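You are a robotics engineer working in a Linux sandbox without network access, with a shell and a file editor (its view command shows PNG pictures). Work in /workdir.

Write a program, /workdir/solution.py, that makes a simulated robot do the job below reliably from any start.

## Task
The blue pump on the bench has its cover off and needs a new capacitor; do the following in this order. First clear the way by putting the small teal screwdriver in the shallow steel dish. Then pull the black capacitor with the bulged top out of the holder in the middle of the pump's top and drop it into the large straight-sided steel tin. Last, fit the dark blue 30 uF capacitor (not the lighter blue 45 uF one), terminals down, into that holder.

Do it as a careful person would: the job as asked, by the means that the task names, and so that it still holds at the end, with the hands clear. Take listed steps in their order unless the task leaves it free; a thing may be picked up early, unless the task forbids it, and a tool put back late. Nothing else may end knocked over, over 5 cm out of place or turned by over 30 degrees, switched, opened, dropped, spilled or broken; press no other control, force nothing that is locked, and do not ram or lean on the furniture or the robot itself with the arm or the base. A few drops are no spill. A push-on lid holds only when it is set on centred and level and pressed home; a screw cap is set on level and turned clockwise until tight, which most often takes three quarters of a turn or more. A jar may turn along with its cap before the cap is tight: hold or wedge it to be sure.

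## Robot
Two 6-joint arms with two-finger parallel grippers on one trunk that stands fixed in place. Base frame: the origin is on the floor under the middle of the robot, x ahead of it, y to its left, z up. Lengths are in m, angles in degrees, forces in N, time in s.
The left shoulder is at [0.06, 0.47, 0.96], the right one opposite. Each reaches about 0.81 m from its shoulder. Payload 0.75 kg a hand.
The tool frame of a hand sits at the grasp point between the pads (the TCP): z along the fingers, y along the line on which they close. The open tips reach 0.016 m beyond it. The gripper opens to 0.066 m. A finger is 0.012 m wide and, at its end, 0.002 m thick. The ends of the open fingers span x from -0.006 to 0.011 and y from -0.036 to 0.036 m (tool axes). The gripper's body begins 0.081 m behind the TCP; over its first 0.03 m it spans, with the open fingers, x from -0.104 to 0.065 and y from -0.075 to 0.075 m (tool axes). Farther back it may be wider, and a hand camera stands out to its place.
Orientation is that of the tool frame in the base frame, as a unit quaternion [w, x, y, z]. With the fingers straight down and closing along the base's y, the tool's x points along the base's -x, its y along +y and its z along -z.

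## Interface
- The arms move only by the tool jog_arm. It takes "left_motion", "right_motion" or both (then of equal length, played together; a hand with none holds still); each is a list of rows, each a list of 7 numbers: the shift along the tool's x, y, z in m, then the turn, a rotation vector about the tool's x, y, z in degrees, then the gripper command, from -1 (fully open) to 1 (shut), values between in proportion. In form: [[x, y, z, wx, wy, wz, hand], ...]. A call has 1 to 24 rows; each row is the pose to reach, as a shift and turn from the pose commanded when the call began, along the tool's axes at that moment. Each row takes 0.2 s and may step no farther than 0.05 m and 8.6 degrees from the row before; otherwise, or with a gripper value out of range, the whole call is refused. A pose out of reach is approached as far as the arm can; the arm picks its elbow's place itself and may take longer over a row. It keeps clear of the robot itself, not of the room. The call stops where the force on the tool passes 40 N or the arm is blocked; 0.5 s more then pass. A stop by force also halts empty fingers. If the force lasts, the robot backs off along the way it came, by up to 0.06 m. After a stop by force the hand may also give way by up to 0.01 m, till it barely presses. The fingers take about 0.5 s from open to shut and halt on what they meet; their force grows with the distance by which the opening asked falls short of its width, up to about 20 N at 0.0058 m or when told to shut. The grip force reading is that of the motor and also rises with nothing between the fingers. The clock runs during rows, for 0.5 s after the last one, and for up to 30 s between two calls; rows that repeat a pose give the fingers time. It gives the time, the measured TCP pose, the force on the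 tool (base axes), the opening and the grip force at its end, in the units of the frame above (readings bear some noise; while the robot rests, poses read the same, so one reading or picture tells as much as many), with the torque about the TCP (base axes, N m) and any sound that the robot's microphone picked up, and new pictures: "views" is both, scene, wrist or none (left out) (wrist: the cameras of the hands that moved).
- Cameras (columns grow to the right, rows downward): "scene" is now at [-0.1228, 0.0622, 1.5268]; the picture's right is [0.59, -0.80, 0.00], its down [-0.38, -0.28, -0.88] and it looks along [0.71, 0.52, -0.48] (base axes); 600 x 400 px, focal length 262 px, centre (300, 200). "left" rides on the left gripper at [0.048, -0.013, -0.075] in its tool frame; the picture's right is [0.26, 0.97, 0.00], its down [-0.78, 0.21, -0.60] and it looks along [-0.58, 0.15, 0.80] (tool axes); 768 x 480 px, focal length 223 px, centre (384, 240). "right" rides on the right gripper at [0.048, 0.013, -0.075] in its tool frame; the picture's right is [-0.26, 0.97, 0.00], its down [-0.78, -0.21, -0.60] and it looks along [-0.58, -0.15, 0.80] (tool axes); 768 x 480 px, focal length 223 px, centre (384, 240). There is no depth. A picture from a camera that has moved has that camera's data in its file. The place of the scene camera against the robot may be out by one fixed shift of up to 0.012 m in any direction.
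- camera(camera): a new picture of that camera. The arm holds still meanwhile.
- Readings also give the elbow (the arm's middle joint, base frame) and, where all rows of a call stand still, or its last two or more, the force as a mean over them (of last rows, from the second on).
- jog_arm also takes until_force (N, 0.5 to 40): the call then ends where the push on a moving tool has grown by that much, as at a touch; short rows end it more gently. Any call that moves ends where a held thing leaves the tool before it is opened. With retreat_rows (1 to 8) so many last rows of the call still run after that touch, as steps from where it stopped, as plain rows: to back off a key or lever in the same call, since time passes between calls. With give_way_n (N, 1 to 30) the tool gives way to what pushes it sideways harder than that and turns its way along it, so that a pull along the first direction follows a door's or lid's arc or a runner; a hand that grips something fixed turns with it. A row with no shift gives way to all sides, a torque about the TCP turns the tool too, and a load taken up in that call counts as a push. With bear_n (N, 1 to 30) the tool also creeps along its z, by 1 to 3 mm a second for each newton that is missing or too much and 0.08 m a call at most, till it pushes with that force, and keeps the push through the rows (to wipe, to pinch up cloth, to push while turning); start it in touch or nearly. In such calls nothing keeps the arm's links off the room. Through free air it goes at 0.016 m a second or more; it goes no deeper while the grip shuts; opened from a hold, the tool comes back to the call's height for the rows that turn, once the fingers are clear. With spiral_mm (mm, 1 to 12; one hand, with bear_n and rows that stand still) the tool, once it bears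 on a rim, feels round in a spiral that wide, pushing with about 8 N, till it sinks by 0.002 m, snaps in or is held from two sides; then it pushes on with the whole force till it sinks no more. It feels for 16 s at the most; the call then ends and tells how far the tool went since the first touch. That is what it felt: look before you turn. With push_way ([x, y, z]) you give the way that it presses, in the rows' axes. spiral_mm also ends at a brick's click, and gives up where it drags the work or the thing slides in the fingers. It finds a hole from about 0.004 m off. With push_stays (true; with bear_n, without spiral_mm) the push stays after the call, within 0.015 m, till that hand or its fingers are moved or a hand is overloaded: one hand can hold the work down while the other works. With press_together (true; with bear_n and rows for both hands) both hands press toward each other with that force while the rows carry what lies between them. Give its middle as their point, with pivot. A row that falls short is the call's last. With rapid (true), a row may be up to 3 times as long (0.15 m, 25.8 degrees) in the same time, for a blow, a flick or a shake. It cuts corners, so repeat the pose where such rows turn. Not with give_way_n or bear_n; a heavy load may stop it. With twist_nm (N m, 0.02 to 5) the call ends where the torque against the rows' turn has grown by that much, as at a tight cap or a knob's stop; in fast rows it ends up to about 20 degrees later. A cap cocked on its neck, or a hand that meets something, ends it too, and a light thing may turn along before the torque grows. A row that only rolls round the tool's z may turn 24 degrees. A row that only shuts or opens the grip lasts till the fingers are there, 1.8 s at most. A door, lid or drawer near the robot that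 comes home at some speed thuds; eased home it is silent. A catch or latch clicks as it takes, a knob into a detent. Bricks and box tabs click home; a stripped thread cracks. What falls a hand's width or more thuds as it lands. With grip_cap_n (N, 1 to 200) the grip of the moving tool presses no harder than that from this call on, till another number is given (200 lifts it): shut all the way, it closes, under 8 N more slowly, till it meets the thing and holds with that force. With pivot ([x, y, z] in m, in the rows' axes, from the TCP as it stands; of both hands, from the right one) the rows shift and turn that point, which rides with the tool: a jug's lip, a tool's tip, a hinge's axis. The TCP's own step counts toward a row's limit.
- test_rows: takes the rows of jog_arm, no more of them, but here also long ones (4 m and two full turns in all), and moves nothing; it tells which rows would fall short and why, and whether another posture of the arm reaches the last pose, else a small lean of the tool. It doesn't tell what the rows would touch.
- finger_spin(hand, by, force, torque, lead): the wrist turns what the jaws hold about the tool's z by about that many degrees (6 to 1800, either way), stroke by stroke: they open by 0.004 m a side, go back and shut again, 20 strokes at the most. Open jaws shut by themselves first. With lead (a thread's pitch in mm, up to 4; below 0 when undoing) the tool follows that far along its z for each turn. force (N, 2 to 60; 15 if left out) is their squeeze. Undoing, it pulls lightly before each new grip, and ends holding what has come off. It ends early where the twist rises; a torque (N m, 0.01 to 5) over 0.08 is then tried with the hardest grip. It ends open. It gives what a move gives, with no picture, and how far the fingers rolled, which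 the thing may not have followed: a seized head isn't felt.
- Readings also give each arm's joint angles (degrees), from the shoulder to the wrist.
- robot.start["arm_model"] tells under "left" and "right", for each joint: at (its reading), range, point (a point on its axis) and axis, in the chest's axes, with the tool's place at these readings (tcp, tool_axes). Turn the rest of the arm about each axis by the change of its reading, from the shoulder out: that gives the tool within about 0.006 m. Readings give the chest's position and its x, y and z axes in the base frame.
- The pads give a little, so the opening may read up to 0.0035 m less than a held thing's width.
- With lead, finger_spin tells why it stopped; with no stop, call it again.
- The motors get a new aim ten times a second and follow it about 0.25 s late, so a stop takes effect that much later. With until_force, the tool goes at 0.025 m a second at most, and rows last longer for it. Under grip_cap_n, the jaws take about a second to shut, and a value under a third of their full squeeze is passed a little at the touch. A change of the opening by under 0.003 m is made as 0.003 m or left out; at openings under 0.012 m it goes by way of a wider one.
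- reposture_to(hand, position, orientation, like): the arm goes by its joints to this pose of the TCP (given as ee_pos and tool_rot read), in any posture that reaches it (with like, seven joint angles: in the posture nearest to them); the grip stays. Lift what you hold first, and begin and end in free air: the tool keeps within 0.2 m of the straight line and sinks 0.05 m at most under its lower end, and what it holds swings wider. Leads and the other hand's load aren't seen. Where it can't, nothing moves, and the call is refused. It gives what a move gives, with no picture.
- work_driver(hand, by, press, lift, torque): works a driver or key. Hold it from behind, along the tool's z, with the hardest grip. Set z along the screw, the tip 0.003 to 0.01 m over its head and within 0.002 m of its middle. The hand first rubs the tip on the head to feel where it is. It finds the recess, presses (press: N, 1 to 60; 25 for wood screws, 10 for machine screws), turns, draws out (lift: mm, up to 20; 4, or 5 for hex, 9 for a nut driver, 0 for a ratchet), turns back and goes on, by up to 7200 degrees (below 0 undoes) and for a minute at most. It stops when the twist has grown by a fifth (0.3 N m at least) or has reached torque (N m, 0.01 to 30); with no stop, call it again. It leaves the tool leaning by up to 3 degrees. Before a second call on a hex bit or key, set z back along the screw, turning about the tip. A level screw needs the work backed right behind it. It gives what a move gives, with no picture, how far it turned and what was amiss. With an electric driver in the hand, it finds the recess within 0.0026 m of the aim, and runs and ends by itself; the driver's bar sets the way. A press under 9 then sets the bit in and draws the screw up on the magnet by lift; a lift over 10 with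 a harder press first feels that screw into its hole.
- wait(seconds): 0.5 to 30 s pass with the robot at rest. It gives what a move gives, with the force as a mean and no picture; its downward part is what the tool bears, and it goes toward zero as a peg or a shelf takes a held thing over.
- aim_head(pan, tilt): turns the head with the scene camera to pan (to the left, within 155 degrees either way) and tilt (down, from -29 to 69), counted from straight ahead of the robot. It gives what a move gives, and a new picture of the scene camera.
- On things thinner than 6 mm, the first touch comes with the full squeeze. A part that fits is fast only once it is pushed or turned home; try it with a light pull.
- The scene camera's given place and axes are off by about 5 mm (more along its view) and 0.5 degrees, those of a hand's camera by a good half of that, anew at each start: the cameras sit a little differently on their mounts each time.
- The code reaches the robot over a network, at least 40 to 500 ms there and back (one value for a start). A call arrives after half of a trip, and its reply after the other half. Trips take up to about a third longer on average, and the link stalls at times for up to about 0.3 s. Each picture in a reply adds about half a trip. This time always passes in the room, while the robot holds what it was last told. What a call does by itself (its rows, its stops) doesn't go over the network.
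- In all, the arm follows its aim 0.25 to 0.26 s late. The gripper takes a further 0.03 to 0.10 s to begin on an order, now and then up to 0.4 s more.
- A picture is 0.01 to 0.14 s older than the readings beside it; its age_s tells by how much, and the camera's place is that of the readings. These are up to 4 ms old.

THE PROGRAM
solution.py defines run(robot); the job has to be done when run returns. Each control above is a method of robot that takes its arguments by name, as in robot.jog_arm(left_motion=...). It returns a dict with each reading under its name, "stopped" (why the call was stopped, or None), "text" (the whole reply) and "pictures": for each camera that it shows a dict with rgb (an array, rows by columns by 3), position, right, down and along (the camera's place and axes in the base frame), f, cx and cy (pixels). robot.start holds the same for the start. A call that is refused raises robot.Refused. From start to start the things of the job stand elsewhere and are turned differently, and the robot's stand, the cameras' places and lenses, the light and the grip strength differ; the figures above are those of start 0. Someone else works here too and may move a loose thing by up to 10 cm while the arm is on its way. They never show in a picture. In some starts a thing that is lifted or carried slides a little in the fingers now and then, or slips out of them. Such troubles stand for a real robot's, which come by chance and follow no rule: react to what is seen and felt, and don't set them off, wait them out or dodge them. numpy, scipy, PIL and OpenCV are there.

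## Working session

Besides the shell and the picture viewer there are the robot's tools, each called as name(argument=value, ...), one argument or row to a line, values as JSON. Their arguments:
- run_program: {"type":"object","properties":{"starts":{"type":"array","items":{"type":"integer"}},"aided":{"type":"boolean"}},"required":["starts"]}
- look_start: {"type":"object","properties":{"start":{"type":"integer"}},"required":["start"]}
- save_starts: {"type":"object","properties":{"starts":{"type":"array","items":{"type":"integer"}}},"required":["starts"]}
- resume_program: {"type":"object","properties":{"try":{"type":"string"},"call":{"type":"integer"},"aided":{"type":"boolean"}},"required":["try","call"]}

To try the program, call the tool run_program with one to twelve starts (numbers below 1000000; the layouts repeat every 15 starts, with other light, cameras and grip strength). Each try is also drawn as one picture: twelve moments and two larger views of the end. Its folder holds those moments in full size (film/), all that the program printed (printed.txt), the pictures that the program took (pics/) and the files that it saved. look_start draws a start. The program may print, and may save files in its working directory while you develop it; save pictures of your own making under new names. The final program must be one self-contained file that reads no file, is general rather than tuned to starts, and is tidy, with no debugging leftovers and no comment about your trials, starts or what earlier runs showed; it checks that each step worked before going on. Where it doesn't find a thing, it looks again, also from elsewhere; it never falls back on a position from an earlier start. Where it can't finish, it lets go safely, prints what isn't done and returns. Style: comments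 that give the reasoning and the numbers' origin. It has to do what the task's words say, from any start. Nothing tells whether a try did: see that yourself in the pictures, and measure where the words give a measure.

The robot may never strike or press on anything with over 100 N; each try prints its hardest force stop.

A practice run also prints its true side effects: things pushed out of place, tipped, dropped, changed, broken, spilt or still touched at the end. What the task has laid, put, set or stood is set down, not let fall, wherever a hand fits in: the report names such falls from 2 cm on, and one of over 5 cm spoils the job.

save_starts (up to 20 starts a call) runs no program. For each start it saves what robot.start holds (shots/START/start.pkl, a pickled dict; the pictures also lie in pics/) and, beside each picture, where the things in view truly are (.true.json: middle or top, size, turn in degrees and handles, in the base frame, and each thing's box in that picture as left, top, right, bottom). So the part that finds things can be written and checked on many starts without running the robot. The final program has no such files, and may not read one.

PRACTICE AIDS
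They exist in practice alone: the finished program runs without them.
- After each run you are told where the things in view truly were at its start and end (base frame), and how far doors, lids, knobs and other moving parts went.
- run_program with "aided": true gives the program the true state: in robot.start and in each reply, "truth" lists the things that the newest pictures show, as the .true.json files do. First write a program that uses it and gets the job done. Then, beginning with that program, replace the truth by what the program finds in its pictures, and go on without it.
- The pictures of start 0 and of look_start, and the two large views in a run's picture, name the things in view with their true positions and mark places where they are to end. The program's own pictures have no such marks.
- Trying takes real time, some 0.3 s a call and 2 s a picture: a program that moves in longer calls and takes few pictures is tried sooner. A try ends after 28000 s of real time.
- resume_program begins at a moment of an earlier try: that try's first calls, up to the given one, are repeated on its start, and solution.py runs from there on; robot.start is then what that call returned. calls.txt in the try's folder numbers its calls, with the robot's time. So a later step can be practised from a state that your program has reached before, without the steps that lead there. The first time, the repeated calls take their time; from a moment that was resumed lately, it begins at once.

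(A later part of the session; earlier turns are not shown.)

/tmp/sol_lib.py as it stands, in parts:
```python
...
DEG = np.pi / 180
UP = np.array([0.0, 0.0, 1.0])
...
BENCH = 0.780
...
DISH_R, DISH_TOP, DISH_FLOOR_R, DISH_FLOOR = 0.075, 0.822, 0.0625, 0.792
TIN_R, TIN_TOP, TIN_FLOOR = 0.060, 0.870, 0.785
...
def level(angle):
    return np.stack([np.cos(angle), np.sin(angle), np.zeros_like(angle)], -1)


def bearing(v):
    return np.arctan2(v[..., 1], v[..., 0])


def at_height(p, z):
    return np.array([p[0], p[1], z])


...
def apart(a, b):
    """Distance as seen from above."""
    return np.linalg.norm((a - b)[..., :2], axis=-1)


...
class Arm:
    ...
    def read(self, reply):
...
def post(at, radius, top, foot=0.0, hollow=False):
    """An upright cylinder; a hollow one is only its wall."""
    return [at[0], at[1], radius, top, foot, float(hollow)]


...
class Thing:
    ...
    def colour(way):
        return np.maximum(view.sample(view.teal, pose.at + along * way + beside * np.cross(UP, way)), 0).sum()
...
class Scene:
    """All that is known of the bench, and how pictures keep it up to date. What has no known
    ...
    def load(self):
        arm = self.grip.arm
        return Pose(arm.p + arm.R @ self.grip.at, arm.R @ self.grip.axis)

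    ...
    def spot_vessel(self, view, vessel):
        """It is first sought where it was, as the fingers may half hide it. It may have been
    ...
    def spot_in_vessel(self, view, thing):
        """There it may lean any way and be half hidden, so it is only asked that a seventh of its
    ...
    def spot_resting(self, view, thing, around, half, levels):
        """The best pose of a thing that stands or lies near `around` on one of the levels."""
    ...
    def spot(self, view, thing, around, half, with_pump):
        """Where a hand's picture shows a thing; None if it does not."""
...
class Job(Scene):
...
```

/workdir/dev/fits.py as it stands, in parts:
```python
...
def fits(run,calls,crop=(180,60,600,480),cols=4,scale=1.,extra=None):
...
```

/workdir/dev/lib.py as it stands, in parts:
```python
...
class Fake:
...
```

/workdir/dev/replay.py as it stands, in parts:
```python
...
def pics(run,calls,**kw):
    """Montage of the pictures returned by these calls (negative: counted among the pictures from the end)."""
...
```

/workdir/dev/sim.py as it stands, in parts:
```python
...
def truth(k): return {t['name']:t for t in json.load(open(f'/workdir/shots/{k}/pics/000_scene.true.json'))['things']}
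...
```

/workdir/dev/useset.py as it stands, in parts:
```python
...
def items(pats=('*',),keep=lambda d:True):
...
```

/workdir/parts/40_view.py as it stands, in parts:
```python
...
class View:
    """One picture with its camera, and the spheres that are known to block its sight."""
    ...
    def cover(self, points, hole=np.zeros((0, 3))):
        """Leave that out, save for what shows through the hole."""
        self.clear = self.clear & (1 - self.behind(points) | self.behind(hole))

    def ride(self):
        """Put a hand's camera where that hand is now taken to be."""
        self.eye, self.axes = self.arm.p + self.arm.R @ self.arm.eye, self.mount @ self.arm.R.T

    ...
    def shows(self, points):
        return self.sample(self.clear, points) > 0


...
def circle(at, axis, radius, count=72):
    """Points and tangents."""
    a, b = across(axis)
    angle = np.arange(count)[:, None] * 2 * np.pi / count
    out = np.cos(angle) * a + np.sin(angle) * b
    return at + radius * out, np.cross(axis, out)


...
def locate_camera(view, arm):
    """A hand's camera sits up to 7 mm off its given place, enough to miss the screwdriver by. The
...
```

```bash
cd /workdir && grep -E "screwdriver [0-9]+ \(|plan|trouble" runs/032_start0/trace.txt | cut -c1-150 | sed -n 5,22p; grep -E "screwdriver [0-9]+ \(|plan|trouble" runs/032_start8/trace.txt | cut -c1-150 | head -50; python3 - <<'E'
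from dev.replay import *
log=pickle.load(open('runs/032_start0/r_log.pkl','rb'))
print([i for i,l in enumerate(log) if l[0]=='camera'][:20])
E
```

```text
12 screwdriver 2 (0.92 [0.3280 0.7861 1.0998] [0.7193 0.6947 0.0000])
14 screwdriver 2 (0.92 [0.3290 0.7868 1.0998] [0.6947 0.7193 0.0000])
21 plan 0.72 None 0.72 left 152.00 0.00  True [0.3804 0.5922 0.7920] 0.00 -36.00
23 trouble the left arm was stopped: FAULT
25 plan 1.99 1.39 0.60 left 152.00 0.00  True [0.3804 0.5922 0.7920] 0.00 96.00
27 trouble the screwdriver is not where it was
33 screwdriver 4 (0.65 [0.7116 0.8757 0.7868] [-0.3746 0.9272 0.0000])
33 trouble no way is found to move the screwdriver
36 screwdriver 4 (0.63 [0.7050 0.8687 0.7868] [-0.3090 0.9511 0.0000])
36 trouble no way is found to move the screwdriver
39 screwdriver 2 (0.15 [0.4275 0.6448 0.7868] [-0.6157 0.7880 0.0000])
43 screwdriver 2 (0.49 [0.4208 0.6457 0.7868] [0.9976 -0.0698 0.0000])
48 screwdriver 4 (0.53 [0.4190 0.6428 0.7868] [0.9903 0.1392 0.0000])
53 screwdriver 2 (0.50 [0.4193 0.6442 0.7868] [1.0000 0.0000 0.0000])
55 screwdriver 2 (0.09 [0.4317 0.6489 0.7868] [0.9272 0.3746 0.0000])
59 screwdriver 2 (0.25 [0.4301 0.6507 0.7868] [0.0698 0.9976 0.0000])
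66 screwdriver 4 (0.13 [0.8047 0.6803 0.7868] [0.9903 -0.1392 0.0000])
79 screwdriver 2 (0.15 [0.4333 0.6456 0.7868] [-0.9511 0.3090 0.0000])
5 screwdriver 2 (0.87 [0.3306 0.7888 1.0998] [0.7193 0.6947 0.0000])
5 plan 1.99 1.61 0.38 left 140.00 0.00  True [0.3944 0.6326 0.7920] 0.00 78.00
7 screwdriver 2 (0.87 [0.3270 0.7896 1.0998] [0.6691 0.7431 0.0000])
7 plan 1.82 1.44 0.38 left 140.00 0.00  True [0.3944 0.6326 0.7920] 0.00 78.00
11 screwdriver 2 (0.86 [0.3443 0.8179 1.0998] [0.6947 0.7193 0.0000])
11 trouble the screwdriver has moved
12 plan 5.05 4.15 0.91 left 144.00 1.00  True [0.3944 0.6326 0.7920] 0.00 78.00
14 screwdriver 2 (0.85 [0.3470 0.8156 1.0998] [0.6947 0.7193 0.0000])
14 plan 4.97 4.07 0.91 left 144.00 1.00  True [0.3944 0.6326 0.7920] 0.00 78.00
16 screwdriver 2 (0.86 [0.3471 0.8167 1.0998] [0.6947 0.7193 0.0000])
18 screwdriver 2 (0.85 [0.3467 0.8176 1.0998] [0.6947 0.7193 0.0000])
27 plan 0.63 None 0.63 left 144.00 0.00  True [0.3944 0.6326 0.7920] 0.00 72.00
29 trouble the left arm was stopped: FAULT
34 screwdriver 4 (0.61 [0.7135 0.8827 0.7868] [-0.2756 0.9613 0.0000])
34 trouble no way is found to move the screwdriver
37 screwdriver 4 (0.52 [0.7091 0.8668 0.7868] [-0.9703 0.2419 0.0000])
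41 screwdriver 2 (0.38 [0.4307 0.6787 0.7868] [-0.9272 0.3746 0.0000])
46 screwdriver 2 (0.51 [0.6578 0.8076 0.7868] [0.6157 0.7880 0.0000])
51 screwdriver 2 (0.45 [0.4311 0.6794 0.7868] [0.9976 0.0698 0.0000])
54 screwdriver 1 (0.07 [0.6632 0.8514 0.7868] [0.7193 0.6947 0.0000])
56 screwdriver 2 (0.71 [0.7499 0.8745 0.7868] [0.0000 1.0000 0.0000])
56 trouble no way is found to move the screwdriver
59 screwdriver 2 (0.16 [0.4392 0.6904 0.7868] [-0.5592 0.8290 0.0000])
63 screwdriver 2 (0.41 [0.4296 0.6789 0.7868] [0.9781 -0.2079 0.0000])
68 screwdriver 2 (0.52 [0.6583 0.8063 0.7868] [0.5592 0.8290 0.0000])
73 screwdriver 2 (0.38 [0.4295 0.6797 0.7868] [0.9976 0.0698 0.0000])
80 screwdriver 2 (0.07 [0.4431 0.6969 0.7868] [0.0000 1.0000 0.0000])
87 screwdriver 4 (0.76 [0.4294 0.6756 0.7868] [0.9976 0.0698 0.0000])
87 plan 3.93 3.13 0.80 left 172.00 0.00  True [0.3802 0.6196 0.7920] 0.00 96.00
92 screwdriver 2 (0.59 [0.4276 0.6857 0.7868] [0.9976 0.0698 0.0000])
92 trouble the screwdriver is not where it was
98 screwdriver 2 (0.15 [0.4396 0.6910 0.7868] [0.8988 0.4384 0.0000])
102 screwdriver 3 (0.40 [0.4279 0.6803 0.7868] [0.9781 -0.2079 0.0000])
107 screwdriver 2 (0.54 [0.6578 0.8054 0.7868] [0.6157 0.7880 0.0000])
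112 screwdriver 2 (0.39 [0.4286 0.6796 0.7868] [0.9903 -0.1392 0.0000])
119 screwdriver 2 (0.07 [0.4436 0.6966 0.7868] [-0.2079 0.9781 0.0000])
126 screwdriver 4 (0.76 [0.4282 0.6752 0.7868] [0.9903 0.1392 0.0000])
126 plan 4.11 3.15 0.96 left 176.00 0.00  True [0.3799 0.6197 0.7920] 0.00 66.00
130 screwdriver 2 (0.61 [0.4267 0.6851 0.7868] [0.9976 0.0698 0.0000])
130 plan 4.58 3.17 1.41 left 176.00 1.00  True [0.3775 0.6183 0.7920] 0.00 72.00
132 screwdriver 2 (0.75 [0.4236 0.6849 0.7868] [0.9903 0.1392 0.0000])
134 screwdriver 2 (0.81 [0.4229 0.6849 0.7868] [0.9903 0.1392 0.0000])
138 trouble the fingers have missed the screwdriver
140 plan 4.08 3.31 0.77 left 172.00 0.00  True [0.3778 0.6186 0.7920] 0.00 114.00
142 screwdriver 2 (0.88 [0.4220 0.6890 0.7868] [1.0000 0.0000 0.0000])
142 plan 6.75 5.09 1.66 left -8.00 1.20  True [0.3901 0.6014 0.7920] 0.00 -24.00
148 screwdriver 2 (0.86 [0.4266 0.6871 0.7868] [0.9976 -0.0698 0.0000])
151 screwdriver 2 (0.88 [0.4265 0.6870 0.7868] [0.9976 -0.0698 0.0000])
157 plan 1.10 None 1.10 left -8.00 0.00  True [0.3938 0.5985 0.7920] 0.00 -30.00
162 plan 1.06 None 1.06 left -8.00 0.00  True [0.4019 0.6004 0.7920] 0.00 -30.00
[5, 7, 12, 14, 21, 27, 33, 36, 39, 43, 48, 53, 55, 57, 59, 66, 73, 79, 81, 83]
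```

```bash
cd /workdir && python3 - <<'E'
from dev.replay import *
pics('runs/032_start0',[27,33,43,48,53,55],cols=2)
E
```

```text
(no output)
```

View /workdir/pics/m.png

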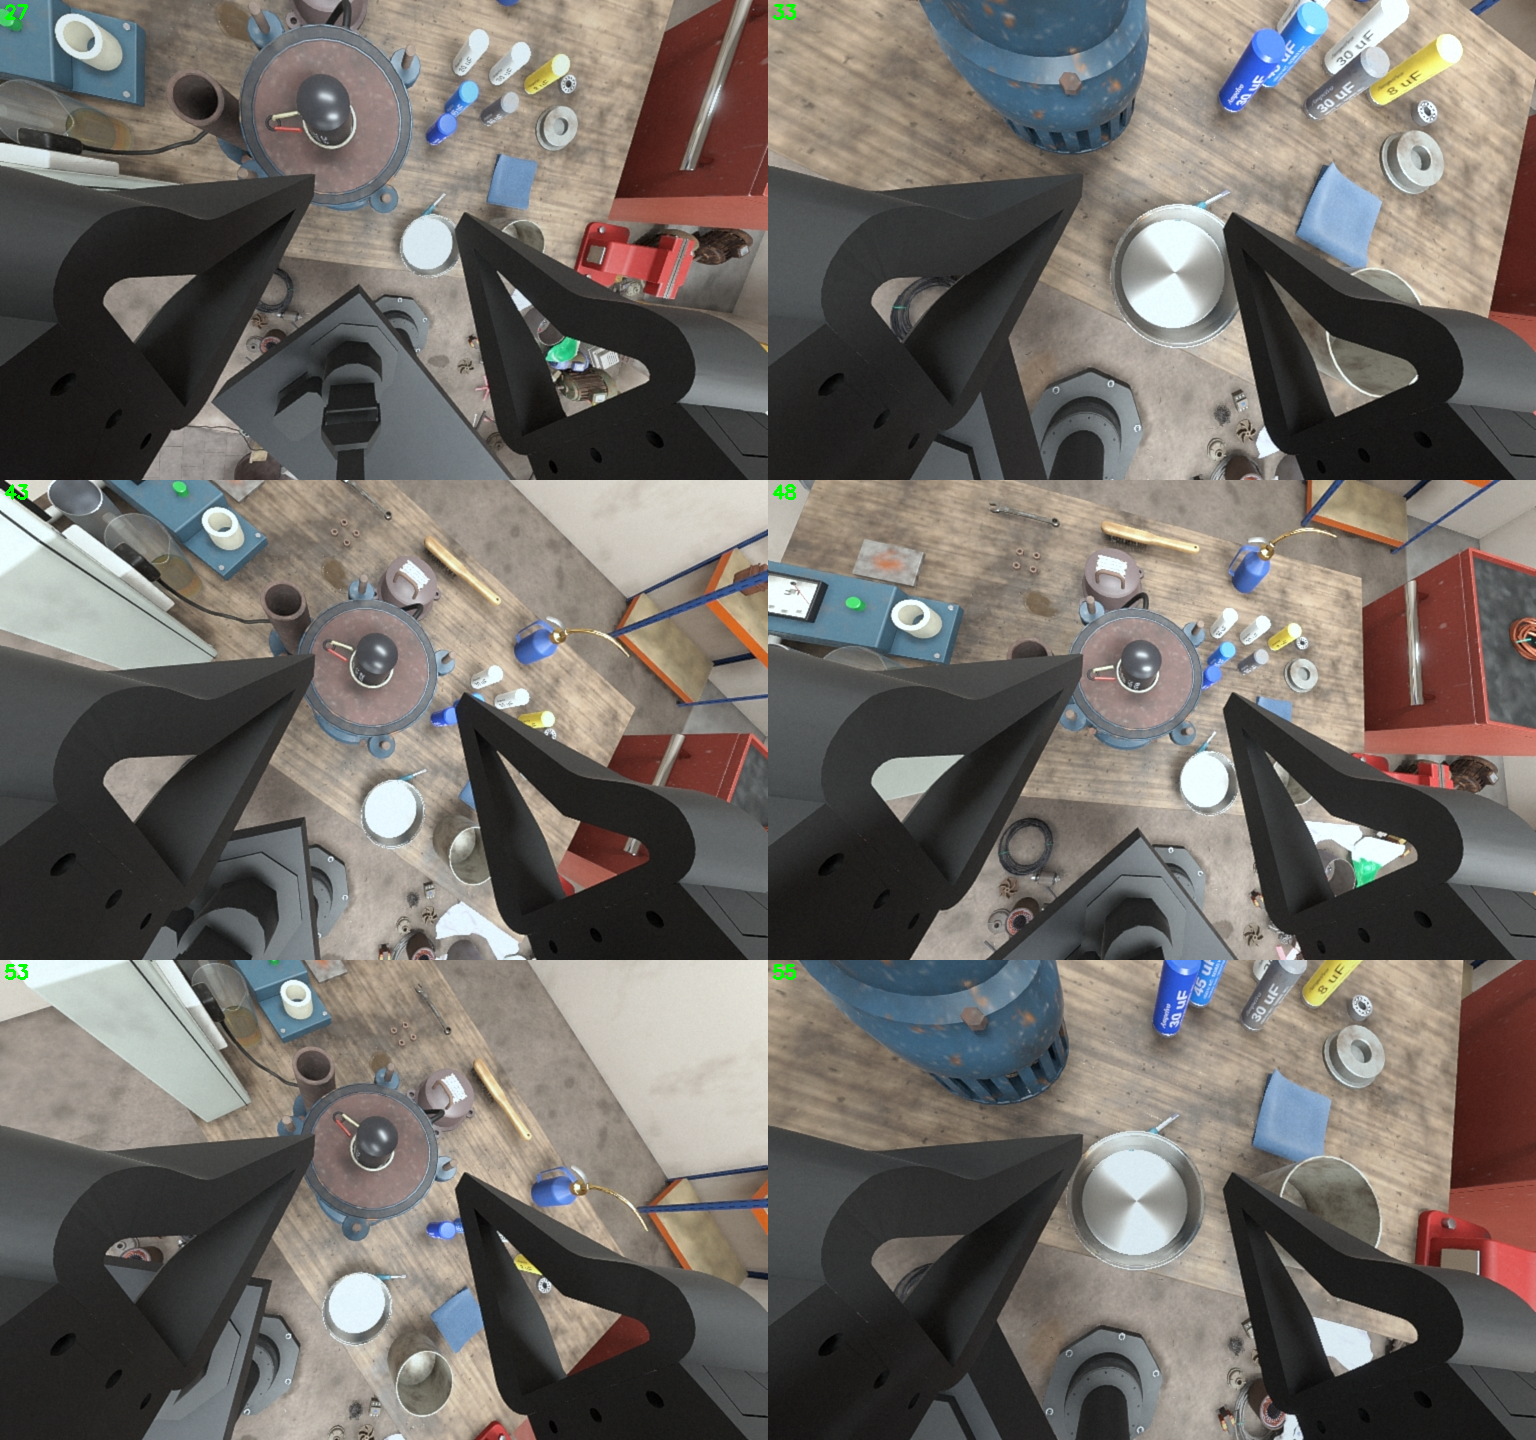

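```bash
cd /workdir && cat dev/slips.py | head -30; python3 -m dev.slips 2>&1 | tail -70 | cut -c1-170
```

```text
import pickle,glob,os,sys,numpy as np
np.set_printoptions(precision=3,suppress=True,linewidth=200)
for run in sorted(glob.glob('runs/'+(sys.argv[1] if len(sys.argv)>1 else '0')+'*')):
    if not os.path.exists(run+'/r_log.pkl'): continue
    log=pickle.load(open(run+'/r_log.pkl','rb')); held={}
    for i,(n,kw,o) in enumerate(log):
        for s in ('left','right'):
            if s+'_motion' not in kw: continue
            w=o[s+'_gripper_width']; p=np.array(o[s+'_ee_pos']); shut=kw[s+'_motion'][-1][-1]>.99
            if not shut: held.pop(s,None); continue
            if s not in held:
                if w>.005: held[s]=[(i,o['t'],p,w,o[s+'_gripper_force'])]
                continue
            h=held[s]; h.append((i,o['t'],p,w,o[s+'_gripper_force']))
            if w<.005:
                print(run[5:],s,'at',h[0][2],' '.join('| %d t%.1f dz%.0f dxy%.0f w%.1f f%.0f'%(a,t-h[0][1],(q-h[0][2])[2]*1e3,np.linalg.norm((q-h[0][2])[:2])*1e3,ww*1e3,f) for a,t,q,ww,f in h[-4:])); held.pop(s)
023_start8 left at [0.316 0.751 1.108] | 20 t3.1 dz10 dxy5 w8.1 f33 | 21 t4.4 dz9 dxy6 w7.9 f33 | 22 t6.1 dz10 dxy8 w7.6 f33 | 23 t7.6 dz22 dxy4 w0.0 f22
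024_start0 left at [0.329 0.783 1.117] | 15 t0.0 dz0 dxy0 w13.3 f20 | 16 t1.1 dz29 dxy2 w12.4 f20 | 18 t3.0 dz31 dxy55 w0.0 f16
024_start0 left at [0.308 0.841 1.126] | 59 t0.0 dz0 dxy0 w39.6 f20 | 60 t1.2 dz28 dxy1 w39.6 f20 | 62 t2.5 dz56 dxy2 w39.6 f20 | 63 t5.9 dz94 dxy45 w0.0 f14
024_start6 left at [0.567 0.231 1.13 ] | 49 t0.0 dz0 dxy0 w39.3 f33 | 50 t1.3 dz30 dxy2 w39.3 f33 | 52 t3.0 dz55 dxy1 w39.3 f33 | 53 t7.1 dz238 dxy133 w0.0 f26
024_start7 left at [0.384 0.776 1.11 ] | 43 t2.7 dz57 dxy3 w38.5 f28 | 44 t4.1 dz127 dxy46 w38.5 f28 | 45 t8.5 dz-41 dxy220 w38.5 f28 | 46 t12.6 dz-84 dxy294 w0.0 f20
024_start7 left at [0.566 0.683 0.84 ] | 72 t0.0 dz0 dxy0 w37.1 f28 | 73 t1.2 dz21 dxy2 w37.1 f28 | 74 t2.0 dz33 dxy2 w37.1 f28 | 76 t7.1 dz335 dxy99 w0.0 f20
024_start9 left at [0.518 0.263 1.128] | 39 t0.0 dz0 dxy0 w38.8 f32 | 40 t1.4 dz27 dxy1 w38.8 f33 | 42 t3.3 dz55 dxy1 w38.8 f33 | 43 t6.4 dz74 dxy14 w0.0 f26
024_start9 left at [ 0.561 -0.001  0.858] | 83 t0.0 dz0 dxy0 w38.5 f33 | 84 t1.4 dz18 dxy3 w38.5 f33 | 85 t2.7 dz30 dxy1 w38.5 f33 | 87 t6.5 dz76 dxy6 w0.0 f23
025_start10 left at [0.458 0.838 1.126] | 44 t1.2 dz28 dxy2 w39.2 f32 | 46 t2.7 dz56 dxy2 w39.2 f34 | 47 t4.0 dz125 dxy46 w39.2 f33 | 48 t9.7 dz30 dxy124 w0.0 f24
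025_start10 left at [0.711 0.751 0.854] | 78 t0.0 dz0 dxy0 w38.7 f32 | 79 t1.3 dz24 dxy2 w38.7 f33 | 80 t2.1 dz31 dxy0 w38.7 f33 | 82 t6.9 dz366 dxy136 w0.0 f23
025_start13 left at [0.383 0.842 1.124] | 44 t0.0 dz0 dxy0 w39.4 f33 | 45 t1.2 dz29 dxy1 w39.4 f33 | 47 t3.4 dz56 dxy0 w0.0 f26
025_start13 left at [0.384 0.841 1.12 ] | 61 t1.1 dz32 dxy1 w39.3 f34 | 63 t2.3 dz56 dxy1 w39.3 f33 | 64 t3.7 dz123 dxy45 w39.3 f32 | 65 t7.2 dz94 dxy62 w0.0 f26
025_start13 left at [0.647 0.699 0.858] | 94 t0.0 dz0 dxy0 w38.1 f34 | 95 t1.2 dz17 dxy3 w38.1 f33 | 96 t2.2 dz29 dxy2 w38.1 f33 | 98 t6.8 dz299 dxy93 w0.0 f26
025_start6 left at [0.567 0.231 1.13 ] | 43 t1.4 dz28 dxy1 w39.3 f33 | 45 t3.0 dz55 dxy2 w39.3 f33 | 46 t5.0 dz181 dxy48 w39.3 f33 | 47 t8.7 dz126 dxy115 w0.0 f24
025_start7 left at [0.386 0.776 1.112] | 43 t1.2 dz28 dxy1 w38.5 f28 | 45 t2.7 dz55 dxy2 w38.5 f27 | 46 t4.0 dz123 dxy46 w38.5 f28 | 47 t8.2 dz61 dxy100 w0.0 f22
025_start7 left at [0.569 0.68  0.847] | 103 t0.0 dz0 dxy0 w38.0 f28 | 104 t1.2 dz23 dxy0 w38.0 f28 | 105 t2.0 dz30 dxy1 w38.0 f28 | 107 t5.4 dz72 dxy1 w0.0 f22
026_start0 left at [0.308 0.842 1.125] | 44 t1.2 dz28 dxy0 w39.6 f20 | 46 t2.5 dz55 dxy2 w39.6 f20 | 47 t3.8 dz117 dxy63 w39.3 f20 | 48 t6.9 dz101 dxy81 w0.0 f16
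026_start1 left at [0.52  0.071 1.118] | 46 t5.6 dz117 dxy48 w39.1 f24 | 47 t8.4 dz87 dxy142 w39.1 f24 | 48 t10.4 dz6 dxy144 w39.1 f24 | 49 t13.9 dz-95 dxy138 w0.0 f19
026_start10 left at [0.458 0.835 1.123] | 49 t2.5 dz56 dxy1 w39.4 f33 | 50 t3.9 dz124 dxy45 w39.4 f33 | 51 t8.2 dz4 dxy152 w39.3 f33 | 52 t12.2 dz-35 dxy199 w0.0 f23
026_start12 left at [0.521 0.171 1.111] | 74 t2.5 dz55 dxy2 w39.1 f33 | 75 t4.5 dz86 dxy1 w39.1 f33 | 76 t6.3 dz60 dxy214 w38.2 f29 | 77 t10.2 dz-83 dxy196 w0.0 f25
026_start12 left at [ 0.541 -0.017  0.843] | 97 t0.0 dz0 dxy0 w38.6 f33 | 98 t1.2 dz13 dxy2 w38.6 f33 | 99 t2.2 dz28 dxy1 w38.6 f33 | 101 t5.1 dz117 dxy69 w0.0 f26
026_start3 right at [0.513 0.063 1.129] | 71 t1.3 dz27 dxy1 w39.4 f33 | 73 t2.9 dz60 dxy2 w39.4 f32 | 74 t5.0 dz177 dxy138 w39.2 f32 | 75 t9.3 dz54 dxy162 w0.0 f25
026_start6 left at [0.567 0.231 1.131] | 48 t1.3 dz27 dxy1 w39.3 f32 | 50 t3.0 dz57 dxy2 w39.1 f32 | 51 t5.1 dz235 dxy136 w38.9 f32 | 52 t8.8 dz141 dxy213 w0.0 f22
027_start0 left at [0.319 0.838 1.129] | 39 t0.0 dz0 dxy0 w39.6 f20 | 40 t1.9 dz30 dxy0 w0.0 f14
027_start0 left at [0.318 0.837 1.128] | 53 t0.0 dz0 dxy0 w39.6 f20 | 54 t1.9 dz30 dxy1 w0.0 f16
027_start0 left at [0.307 0.843 1.124] | 69 t0.0 dz0 dxy0 w39.8 f20 | 70 t1.1 dz27 dxy1 w39.8 f20 | 72 t3.2 dz56 dxy2 w0.0 f15
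027_start0 left at [0.307 0.844 1.124] | 84 t1.2 dz30 dxy1 w39.1 f20 | 86 t2.5 dz62 dxy1 w39.1 f19 | 87 t3.8 dz130 dxy60 w39.1 f19 | 88 t6.8 dz110 dxy79 w0.0 f16
027_start1 left at [0.518 0.072 1.117] | 45 t5.6 dz118 dxy48 w39.5 f24 | 46 t8.3 dz87 dxy138 w39.5 f24 | 47 t10.3 dz8 dxy144 w39.5 f24 | 48 t13.9 dz-96 dxy137 w0.0 f17
027_start12 left at [0.519 0.171 1.109] | 59 t2.5 dz54 dxy2 w39.5 f33 | 60 t4.1 dz85 dxy2 w39.5 f33 | 61 t6.0 dz60 dxy217 w39.5 f33 | 62 t10.0 dz-80 dxy196 w0.0 f26
027_start3 right at [0.513 0.062 1.13 ] | 63 t2.3 dz30 dxy2 w39.4 f33 | 65 t3.9 dz60 dxy3 w39.4 f33 | 66 t6.1 dz183 dxy135 w39.4 f33 | 67 t9.6 dz102 dxy145 w0.0 f26
027_start3 right at [ 0.559 -0.059  0.811] | 88 t0.0 dz0 dxy0 w39.7 f33 | 89 t1.4 dz17 dxy2 w39.7 f33 | 90 t2.5 dz32 dxy0 w39.7 f33 | 92 t5.0 dz144 dxy39 w0.0 f26
027_start6 left at [0.566 0.229 1.129] | 45 t1.4 dz27 dxy2 w39.3 f33 | 47 t3.1 dz55 dxy2 w39.3 f33 | 48 t5.1 dz182 dxy46 w39.3 f33 | 49 t9.0 dz95 dxy144 w0.0 f26
028_start0 left at [0.538 0.784 0.853] | 66 t0.0 dz0 dxy0 w38.9 f20 | 67 t1.2 dz20 dxy1 w38.9 f20 | 68 t2.0 dz29 dxy1 w38.9 f20 | 70 t6.1 dz181 dxy31 w0.0 f16
028_start2 right at [ 0.565 -0.117  0.851] | 72 t0.0 dz0 dxy0 w38.6 f33 | 73 t1.5 dz20 dxy2 w38.6 f33 | 74 t2.8 dz30 dxy1 w38.6 f33 | 76 t7.7 dz55 dxy42 w0.0 f26
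028_start4 left at [0.569 0.142 0.835] | 63 t1.2 dz27 dxy1 w38.6 f33 | 65 t7.0 dz87 dxy73 w38.6 f33 | 66 t11.2 dz291 dxy140 w38.6 f33 | 67 t15.2 dz387 dxy143 w0.0 f26
028_start5 left at [0.508 0.662 0.849] | 80 t0.0 dz0 dxy0 w38.6 f32 | 81 t1.4 dz27 dxy1 w38.6 f34 | 83 t4.4 dz142 dxy60 w0.0 f26
028_start5 left at [0.584 0.6   0.802] | 198 t1.3 dz12 dxy6 w41.4 f33 | 199 t2.5 dz30 dxy2 w41.4 f33 | 201 t5.8 dz252 dxy131 w41.4 f33 | 202 t10.0 dz268 dxy141 w0.0 f26
028_start5 left at [0.462 0.618 0.81 ] | 222 t0.0 dz0 dxy0 w38.9 f33 | 223 t1.7 dz14 dxy8 w0.0 f24
028_start8 left at [0.616 0.692 0.85 ] | 64 t1.5 dz18 dxy3 w38.5 f33 | 65 t2.9 dz29 dxy1 w38.5 f33 | 67 t5.8 dz152 dxy2 w38.5 f33 | 68 t9.4 dz205 dxy55 w0.0 f26
028_start9 left at [0.519 0.261 1.131] | 37 t0.0 dz0 dxy0 w39.2 f33 | 38 t1.4 dz30 dxy1 w39.2 f33 | 40 t3.1 dz54 dxy3 w39.2 f34 | 41 t5.2 dz123 dxy47 w0.0 f24
028_start9 left at [0.49  0.245 1.176] | 53 t0.0 dz0 dxy0 w39.2 f33 | 54 t1.5 dz26 dxy1 w39.2 f33 | 56 t4.0 dz96 dxy48 w0.0 f26
029_start11 left at [0.595 0.642 0.86 ] | 64 t0.0 dz0 dxy0 w39.0 f28 | 65 t1.5 dz21 dxy2 w39.0 f28 | 66 t2.5 dz30 dxy1 w39.0 f28 | 68 t8.4 dz359 dxy143 w0.0 f22
029_start11 left at [0.633 0.619 0.809] | 82 t0.0 dz0 dxy0 w39.0 f28 | 83 t1.5 dz19 dxy2 w39.0 f28 | 84 t2.5 dz29 dxy2 w39.0 f28 | 86 t9.1 dz42 dxy20 w0.0 f21
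029_start13 left at [0.646 0.7   0.859] | 67 t0.0 dz0 dxy0 w38.6 f33 | 68 t1.2 dz17 dxy2 w38.6 f34 | 69 t2.2 dz30 dxy1 w38.6 f33 | 71 t6.5 dz262 dxy72 w0.0 f26
029_start2 right at [ 0.567 -0.113  0.852] | 74 t0.0 dz0 dxy0 w38.0 f33 | 75 t1.4 dz19 dxy3 w38.0 f33 | 76 t2.6 dz30 dxy1 w38.0 f33 | 78 t6.9 dz62 dxy23 w0.0 f24
029_start5 left at [0.501 0.661 0.849] | 73 t0.0 dz0 dxy0 w38.6 f33 | 74 t1.4 dz26 dxy1 w38.6 f33 | 76 t4.4 dz162 dxy25 w0.0 f26
029_start5 left at [0.528 0.653 0.849] | 95 t0.0 dz0 dxy0 w38.6 f33 | 96 t1.3 dz27 dxy2 w38.6 f34 | 98 t4.2 dz246 dxy6 w38.6 f33 | 99 t7.8 dz295 dxy67 w0.0 f26
029_start8 left at [0.615 0.692 0.85 ] | 64 t1.5 dz20 dxy1 w38.5 f33 | 65 t2.6 dz28 dxy2 w38.5 f34 | 67 t5.2 dz150 dxy1 w38.5 f33 | 68 t8.9 dz231 dxy82 w0.0 f26
029_start9 left at [ 0.562 -0.001  0.857] | 62 t0.0 dz0 dxy0 w38.5 f33 | 63 t1.4 dz18 dxy2 w38.5 f34 | 64 t2.6 dz34 dxy1 w29.7 f0 | 66 t4.0 dz34 dxy1 w0.0 f26
029_start9 left at [ 0.566 -0.004  0.857] | 78 t0.0 dz0 dxy0 w38.5 f33 | 79 t1.5 dz16 dxy3 w38.5 f33 | 80 t2.6 dz31 dxy2 w38.5 f33 | 82 t7.4 dz195 dxy39 w0.0 f22
030_start1 right at [ 0.55  -0.171  0.852] | 107 t6.0 dz60 dxy0 w38.8 f24 | 108 t7.4 dz95 dxy130 w38.8 f24 | 109 t11.5 dz66 dxy151 w38.8 f24 | 110 t15.1 dz66 dxy152 w0.0 
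030_start10 left at [0.47  0.783 1.111] | 32 t29.7 dz132 dxy58 w10.9 f33 | 33 t34.4 dz137 dxy74 w10.9 f33 | 34 t35.6 dz136 dxy75 w10.9 f33 | 35 t37.3 dz138 dxy77 w0.0 f25
030_start11 left at [0.398 0.713 1.117] | 14 t0.0 dz0 dxy0 w12.5 f28 | 15 t2.1 dz31 dxy2 w0.0 f22
030_start11 left at [0.594 0.643 0.86 ] | 77 t0.0 dz0 dxy0 w39.0 f28 | 78 t1.4 dz21 dxy1 w39.0 f27 | 79 t2.4 dz30 dxy1 w39.0 f29 | 81 t8.0 dz358 dxy142 w0.0 f20
030_start14 right at [ 0.533 -0.014  1.112] | 100 t241.9 dz166 dxy71 w12.4 f33 | 101 t246.4 dz112 dxy46 w12.4 f33 | 102 t250.8 dz83 dxy35 w12.4 f33 | 103 t252.8 dz76 dxy3
030_start6 left at [0.602 0.077 0.846] | 73 t2.5 dz32 dxy2 w38.6 f33 | 75 t5.7 dz107 dxy172 w38.6 f33 | 76 t10.2 dz175 dxy115 w46.6 f0 | 77 t11.6 dz203 dxy109 w0.0 f0
030_start6 right at [ 0.619 -0.097  0.811] | 113 t0.0 dz0 dxy0 w39.3 f33 | 114 t1.3 dz15 dxy3 w39.3 f33 | 115 t2.4 dz30 dxy1 w39.3 f33 | 117 t7.7 dz111 dxy37 w0.0 f23
030_start7 left at [0.564 0.683 0.841] | 70 t1.2 dz20 dxy2 w37.3 f28 | 71 t2.1 dz31 dxy1 w37.3 f28 | 73 t4.6 dz286 dxy49 w37.3 f28 | 74 t7.9 dz331 dxy52 w0.0 f22
031_start13 left at [0.645 0.701 0.859] | 62 t0.0 dz0 dxy0 w38.6 f33 | 63 t1.2 dz17 dxy2 w38.6 f33 | 64 t2.9 dz33 dxy1 w0.0 f24
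031_start14 right at [ 0.591 -0.25   0.869] | 75 t0.0 dz0 dxy0 w38.6 f33 | 76 t1.4 dz23 dxy3 w38.6 f33 | 77 t2.5 dz30 dxy1 w38.6 f33 | 79 t8.4 dz188 dxy67 w0.0 f26
031_start14 left at [ 0.399 -0.     0.806] | 149 t0.0 dz0 dxy0 w39.4 f32 | 150 t1.4 dz20 dxy3 w39.4 f32 | 151 t2.4 dz31 dxy1 w40.8 f0 | 153 t5.4 dz39 dxy5 w0.0 f26
031_start14 left at [0.429 0.117 0.854] | 218 t0.0 dz0 dxy0 w38.6 f33 | 219 t1.5 dz25 dxy1 w28.9 f0 | 221 t4.6 dz30 dxy4 w0.0 f26
031_start14 left at [0.43  0.117 0.854] | 265 t0.0 dz0 dxy0 w38.6 f33 | 266 t1.4 dz22 dxy3 w38.6 f33 | 267 t2.5 dz29 dxy1 w38.6 f33 | 269 t6.4 dz157 dxy13 w0.0 f26
032_start0 left at [0.325 0.788 1.112] | 19 t0.0 dz0 dxy0 w12.6 f20 | 20 t1.2 dz31 dxy2 w12.6 f20 | 22 t2.5 dz59 dxy5 w12.6 f21 | 23 t6.2 dz27 dxy80 w0.0 f16
032_start12 left at [0.488 0.126 1.108] | 19 t1.1 dz2 dxy1 w12.7 f33 | 20 t2.3 dz26 dxy2 w12.7 f33 | 22 t3.5 dz75 dxy35 w12.7 f33 | 23 t7.5 dz-49 dxy124 w0.0 f26
032_start12 right at [0.376 0.125 0.842] | 121 t0.0 dz0 dxy0 w39.7 f32 | 122 t1.2 dz16 dxy2 w39.7 f33 | 123 t3.0 dz40 dxy3 w0.0 f22
032_start4 left at [0.531 0.224 1.104] | 14 t0.0 dz0 dxy0 w12.6 f33 | 15 t1.1 dz29 dxy1 w12.6 f33 | 17 t2.4 dz72 dxy39 w12.6 f33 | 18 t7.2 dz-136 dxy162 w0.0 f26
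032_start4 left at [0.568 0.141 0.839] | 57 t0.0 dz0 dxy0 w38.6 f34 | 58 t1.2 dz20 dxy1 w38.6 f33 | 59 t2.0 dz32 dxy1 w39.7 f0 | 61 t2.8 dz32 dxy1 w0.0 f24
032_start7 left at [0.399 0.72  1.107] | 15 t0.0 dz0 dxy0 w12.6 f28 | 16 t1.2 dz28 dxy2 w12.6 f28 | 18 t2.6 dz55 dxy61 w12.6 f28 | 19 t5.7 dz-5 dxy98 w0.0 f22
032_start8 left at [0.326 0.8   1.107] | 25 t1.5 dz14 dxy1 w11.5 f33 | 26 t2.9 dz32 dxy2 w11.5 f33 | 28 t5.0 dz32 dxy57 w11.5 f33 | 29 t8.4 dz-30 dxy100 w0.0 f23
```

```bash
cd /workdir && cat dev/mkset.py dev/useset.py; ls sets
```

```text
"""Collects hand pictures of aided runs with the truth and the calibration of that moment -> sets/RUN.pkl"""
from dev.replay import *
import re
os.makedirs('sets',exist_ok=True)
for run in sys.argv[1:]:
    log=pickle.load(open('runs/'+run+'/r_log.pkl','rb')); offs={}
    for l in open('runs/'+run+'/trace.txt'):
        w=l.split()
        if len(w)>2 and w[1]=='deck' and float(w[2])>.55: offs[int(w[0])]=np.array(re.findall(r'\[([^\]]*)\]',l)[-1].split(),float)*DEG
    arms={s:Arm(Fake(log[0][2]),s) for s in ('left','right')}; T={}; out=[]; got=[]
    for i,(n,kw,o) in enumerate(log):
        now={t['name']:t for t in o.get('truth') or []}; T.update(now)
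        if 'left_ee_pos' in o: last=o; [a.read(o) for a in arms.values()]
        if n=='camera':
            arm=arms[kw['camera']]
            if i in offs: arm.offsets=offs[i]; arm.read(last)
            v=View(o['pictures'][arm.side],(),arm); key=np.r_[v.eye,v.axes[2]*.1,*[T[k]['centre'] for k in ('bulged capacitor',CAP) if k in T]]
            if any(len(k)==len(key) and np.abs(k-key).max()<.015 for k in got): continue
            got.append(key)
            out.append(dict(i=i,run=run,o={k:x for k,x in {**last,**o}.items() if k!='truth'},side=arm.side,offsets=arm.offsets.copy(),casts=list(arm.casts),T=dict(T),now=set(now)))
    start={k:x for k,x in log[0][2].items() if k not in('pictures','truth')}
    pickle.dump((start,out),open('sets/'+run+'.pkl','wb')); print(run,len(out))
from dev.lib import *
import pickle,glob
from dev.rec import fmt
OLD='bulged capacitor'
def axis_of(t): 
    return UP if t.get('tilt',0)<30 else level(np.array((t['yaw']+90)*DEG))
def items(pats=('*',),keep=lambda d:True):
    for f in sorted(sum((glob.glob('/workdir/sets/%s.pkl'%p) for p in pats),[])):
        start,out=pickle.load(open(f,'rb')); first={}
        for d in out:
            for k,t in d['T'].items(): first.setdefault(k,t)
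        for d in out:
            T=d['T']={**first,**d['T']}
            if not keep(d): continue
            job=Job(Fake(start)); arm=job.arms[d['side']=='right']; arm.offsets=d['offsets']; arm.casts=d['casts'][:-1]
            for a in job.arms: a.read(d['o'])
            job.deck=at_height(first[OLD]['centre'],DECK); job.yaw=np.array((first[OLD]['yaw']-130)*DEG)
            job.dish.at=at_height(T['nut dish']['centre'],DISH_TOP); job.tin.at=at_height(T['scrap tin']['centre'],TIN_TOP)
            job.old.last=job.deck
            v=View(d['o']['pictures'][arm.side],arm.blockers(),arm); v.tag='%s:%d'%(d['run'][1:].replace('_start','/'),d['i'])
            yield job,v,d
def crop(v,img,c,size=200,half=.085,text='',pts=()):
    d=np.linalg.norm(c-v.eye); x,y=v.project(c); h=half*v.f/d; s=size/2/h
    M=np.array([[s,0,size/2-s*(x-.5)],[0,s,size/2-s*(y-.5)]]); img=np.clip(img,0,255).astype(np.uint8)
    a=cv2.warpAffine(img if img.ndim==3 else cv2.cvtColor(img,cv2.COLOR_GRAY2RGB),M,(size,size),flags=cv2.INTER_LINEAR)
    for P,col in pts:
        for u,w in (v.project(P)-[x,y])*s+size/2:
            if abs(u)<1e4 and abs(w)<1e4: cv2.circle(a,(int(u),int(w)),1,col,-1)
    cv2.putText(a,text,(2,12),0,.42,(0,255,0),1); return a
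025_start10.pkl
025_start13.pkl
025_start6.pkl
025_start7.pkl
026_start0.pkl
026_start1.pkl
026_start10.pkl
026_start12.pkl
026_start3.pkl
026_start6.pkl
027_start0.pkl
027_start1.pkl
027_start12.pkl
027_start3.pkl
027_start6.pkl
028_start0.pkl
028_start2.pkl
028_start4.pkl
028_start5.pkl
028_start8.pkl
028_start9.pkl
029_start11.pkl
029_start13.pkl
029_start2.pkl
029_start5.pkl
029_start8.pkl
029_start9.pkl
```

```bash
cd /workdir && python3 -m dev.mkset 032_start0 032_start8 032_start4 032_start12 032_start7 032_start3 && cat > dev/t75.py <<'E'
"""Driver sightings against the truth."""
from dev.useset import *
import time
D='small screwdriver'
rows=[]
for job,v,d in items(sys.argv[1:] or ['032*'],lambda d:D in d['T'] and d['T'][D]['centre'][2]<.795 and d['o'][d['side']+'_gripper_width']>.02):
    t=d['T'][D]; ax=level(np.array(t['yaw']*DEG)); h=np.array(t['centre'])-.02*ax
    if not v.shows(h[None])[0]: continue
    locate_camera(View(d['o']['pictures'][v.arm.side],arm=v.arm),v.arm); v.ride()
    off=np.zeros(3)
    at0=job.dish.at.copy()
    if job.spot_vessel(v,job.dish): off=job.dish.at-at0
    job.dish.at=at0+off; job.deck=job.deck+off
    t0=time.time(); fits=[]; Scene.note=lambda s,*a: fits.append(a[-1].fit) if len(a)==3 and isinstance(a[-1],Pose) else None
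    p=job.spot(v,job.driver,h,.14,False); t0=time.time()-t0
    e=None if p is None else p.at-off-h
    print(v.tag,'dist %.2f'%np.linalg.norm(v.eye-h),np.round(fits,2),'-' if p is None else 'along %.0f across %.0f hd %.0f'%(e@ax*1e3,e@np.cross(UP,ax)*1e3,((bearing(p.axis)-bearing(ax))/DEG+180)%360-180),'%.1fs'%t0)
E
python3 -m dev.t75
```

```text
032_start0 20
032_start8 40
032_start4 24
032_start12 44
032_start7 22
032_start3 20Traceback (most recent call last):
  File "<frozen runpy>", line 203, in _run_module_as_main
  File "<frozen runpy>", line 88, in _run_code
  File "/workdir/dev/t75.py", line 6, in <module>
    for job,v,d in items(sys.argv[1:] or ['032*'],lambda d:D in d['T'] and d['T'][D]['centre'][2]<.795 and d['o'][d['side']+'_gripper_width']>.02):
                   ~~~~~^^^^^^^^^^^^^^^^^^^^^^^^^^^^^^^^^^^^^^^^^^^^^^^^^^^^^^^^^^^^^^^^^^^^^^^^^^^^^^^^^^^^^^^^^^^^^^^^^^^^^^^^^^^^^^^^^^^^^^^^^^
  File "/workdir/dev/useset.py", line 15, in items
    job=Job(Fake(start)); arm=job.arms[d['side']=='right']; arm.offsets=d['offsets']; arm.casts=d['casts'][:-1]
  File "/tmp/sol_lib.py", line 1464, in __init__
    super().__init__(robot)
    ~~~~~~~~~~~~~~~~^^^^^^^
  File "/tmp/sol_lib.py", line 1203, in __init__
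    self.arms = [Arm(robot, "left"), Arm(robot, "right")]
                 ~~~^^^^^^^^^^^^^^^
  File "/tmp/sol_lib.py", line 157, in __init__
    self.eye = (robot.start["pictures"][side]["position"] - self.read_p) @ self.read_R
                ~~~~~~~~~~~^^^^^^^^^^^^
KeyError: 'pictures'
```

```bash
cd /workdir && python3 - <<'E'
s=open('dev/useset.py').read()
s=s.replace("start,out=pickle.load(open(f,'rb')); first={}","start,out=pickle.load(open(f,'rb')); first={}\n        start['pictures']=pickle.load(open('/workdir/runs/%s/r_log.pkl'%out[0]['run'],'rb'))[0][2]['pictures']; base=Job(Fake(start))")
s=s.replace("job=Job(Fake(start));","job=deepcopy(base,{id(base.robot):base.robot});").replace("import pickle,glob","import pickle,glob\nfrom copy import deepcopy")
open('dev/useset.py','w').write(s)
E
python3 -m dev.t75
```

```text
32/0:27 dist 0.55 [0.45] - 0.4s
32/0:33 dist 0.29 [0.12] - 0.3s
32/0:43 dist 0.57 [0.47] - 0.3s
32/0:48 dist 0.59 [0.47] - 0.3s
32/0:53 dist 0.56 [0.48] - 0.2s
32/0:55 dist 0.29 [0.08] - 0.5s
32/0:79 dist 0.43 [0.14] - 0.3s
32/0:81 dist 0.49 [0.11] - 0.3s
32/0:86 dist 0.53 [0.41] - 0.3s
32/0:90 dist 0.39 [0.34] - 0.3s
32/0:148 dist 0.55 [0.34] - 0.3s
32/12:28 dist 0.34 [0.84] along 1 across 3 hd 0 0.5s
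32/12:33 dist 0.24 [0.85] along 5 across 4 hd 4 0.8s
32/12:37 dist 0.17 [0.87] along 3 across -3 hd 4 0.4s
32/12:40 dist 0.12 [0.87] along 2 across 1 hd 4 0.3s
32/8:34 dist 0.28 [0.15] - 0.4s
32/8:41 dist 0.56 [0.36] - 0.3s
32/8:46 dist 0.57 [0.05] - 0.2s
32/8:51 dist 0.56 [0.42] - 0.2s
32/8:54 dist 0.29 [] - 0.2s
32/8:80 dist 0.32 [0.06] - 0.4s
32/8:87 dist 0.45 [0.83] along 4 across -8 hd -4 0.5s
32/8:92 dist 0.22 [0.59] - 0.4s
32/8:132 dist 0.15 [0.73] along -4 across 1 hd -4 0.7s
32/8:134 dist 0.11 [0.8] along -5 across 0 hd -4 0.2s
32/8:148 dist 0.15 [0.87] along -4 across 1 hd -3 0.6s
32/8:151 dist 0.11 [0.88] along -3 across -1 hd -3 0.4s
```

```bash
cd /workdir && python3 - <<'E'
from dev.ed import sub
sub('70','''        return (thing.vessel and self.spot_in_vessel(view, thing)
                or self.spot_resting(view, thing, around, half, [DISH_FLOOR, TIN_FLOOR, BENCH]))
''','''        pose = (thing.vessel and self.spot_in_vessel(view, thing)
                or self.spot_resting(view, thing, around, half, [DISH_FLOOR, TIN_FLOOR, BENCH]))
        if pose is None and thing.blade:
            # The thin handle may have rolled half out of sight behind a vessel.
            clear = view.clear
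            for vessel in self.known_vessels():
                view.cover(np.vstack([circle(at_height(vessel.at, z), UP, vessel.radius)[0] for z in (BENCH, vessel.top)]))
            view.clear = view.clear | clear & thing.colour(view)
            pose = self.spot_resting(view, thing, around, half, [BENCH])
        return pose
''')
sub('70','''    def vessel_under(self, at):
        return next((v for v in self.vessels if v.at is not None and apart(at, v.at) < v.radius - 0.01), None)
''','''    def known_vessels(self):
        return [vessel for vessel in self.vessels if vessel.at is not None]

    def vessel_under(self, at):
        return next((v for v in self.known_vessels() if apart(at, v.at) < v.radius - 0.01), None)
''')
sub('70','''        for vessel in self.vessels:
            if vessel.at is not None:
                posts += [post(vessel.at, vessel.radius, vessel.top, hollow=True),
                          post(vessel.at, vessel.radius, vessel.floor - 0.004)]
                large.append(vessel.at)
                front = min(front, vessel.at @ back - vessel.radius)
''','''        for vessel in self.known_vessels():
            posts += [post(vessel.at, vessel.radius, vessel.top, hollow=True),
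                      post(vessel.at, vessel.radius, vessel.floor - 0.004)]
            large.append(vessel.at)
            front = min(front, vessel.at @ back - vessel.radius)
''')
sub('70',"others = [v.at for v in self.vessels if v is not vessel and v.at is not None] + [self.deck]","others = [v.at for v in self.known_vessels() if v is not vessel] + [self.deck]")
E
python3 -m dev.t75
```

```text
32/0:27 dist 0.55 [0.45 0.63] along 4 across 0 hd 3 0.5s
32/0:33 dist 0.29 [0.12 0.21] - 0.3s
32/0:43 dist 0.57 [0.47 0.62] along 9 across -1 hd 1 0.3s
32/0:48 dist 0.59 [0.47 0.63] along 3 across -1 hd -175 0.4s
32/0:53 dist 0.56 [0.48 0.64] along 7 across -0 hd 1 0.2s
32/0:55 dist 0.29 [0.08 0.14] - 0.5s
32/0:79 dist 0.43 [0.14 0.23] - 0.4s
32/0:81 dist 0.49 [0.11 0.17] - 0.3s
32/0:86 dist 0.53 [0.41 0.52] - 0.4s
32/0:90 dist 0.39 [0.34 0.49] - 0.3s
32/0:148 dist 0.55 [0.34 0.5 ] - 0.4s
32/12:28 dist 0.34 [0.84] along 1 across 3 hd 0 0.4s
32/12:33 dist 0.24 [0.85] along 5 across 4 hd 4 0.9s
32/12:37 dist 0.17 [0.87] along 3 across -3 hd 4 0.4s
32/12:40 dist 0.12 [0.87] along 2 across 1 hd 4 0.2s
32/8:34 dist 0.28 [0.15 0.25] - 0.4s
32/8:41 dist 0.56 [0.36 0.5 ] - 0.4s
32/8:46 dist 0.57 [0.05 0.06] - 0.3s
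32/8:51 dist 0.56 [0.42 0.56] - 0.3s
32/8:54 dist 0.29 [] - 0.2s
32/8:80 dist 0.32 [0.06 0.1 ] - 0.5s
32/8:87 dist 0.45 [0.83] along 4 across -8 hd -4 0.5s
32/8:92 dist 0.22 [0.59 0.72] along -7 across 1 hd -4 0.5s
32/8:132 dist 0.15 [0.73] along -4 across 1 hd -4 0.7s
32/8:134 dist 0.11 [0.8] along -5 across 0 hd -4 0.2s
32/8:148 dist 0.15 [0.87] along -4 across 1 hd -3 0.6s
32/8:151 dist 0.11 [0.88] along -3 across -1 hd -3 0.4s
```

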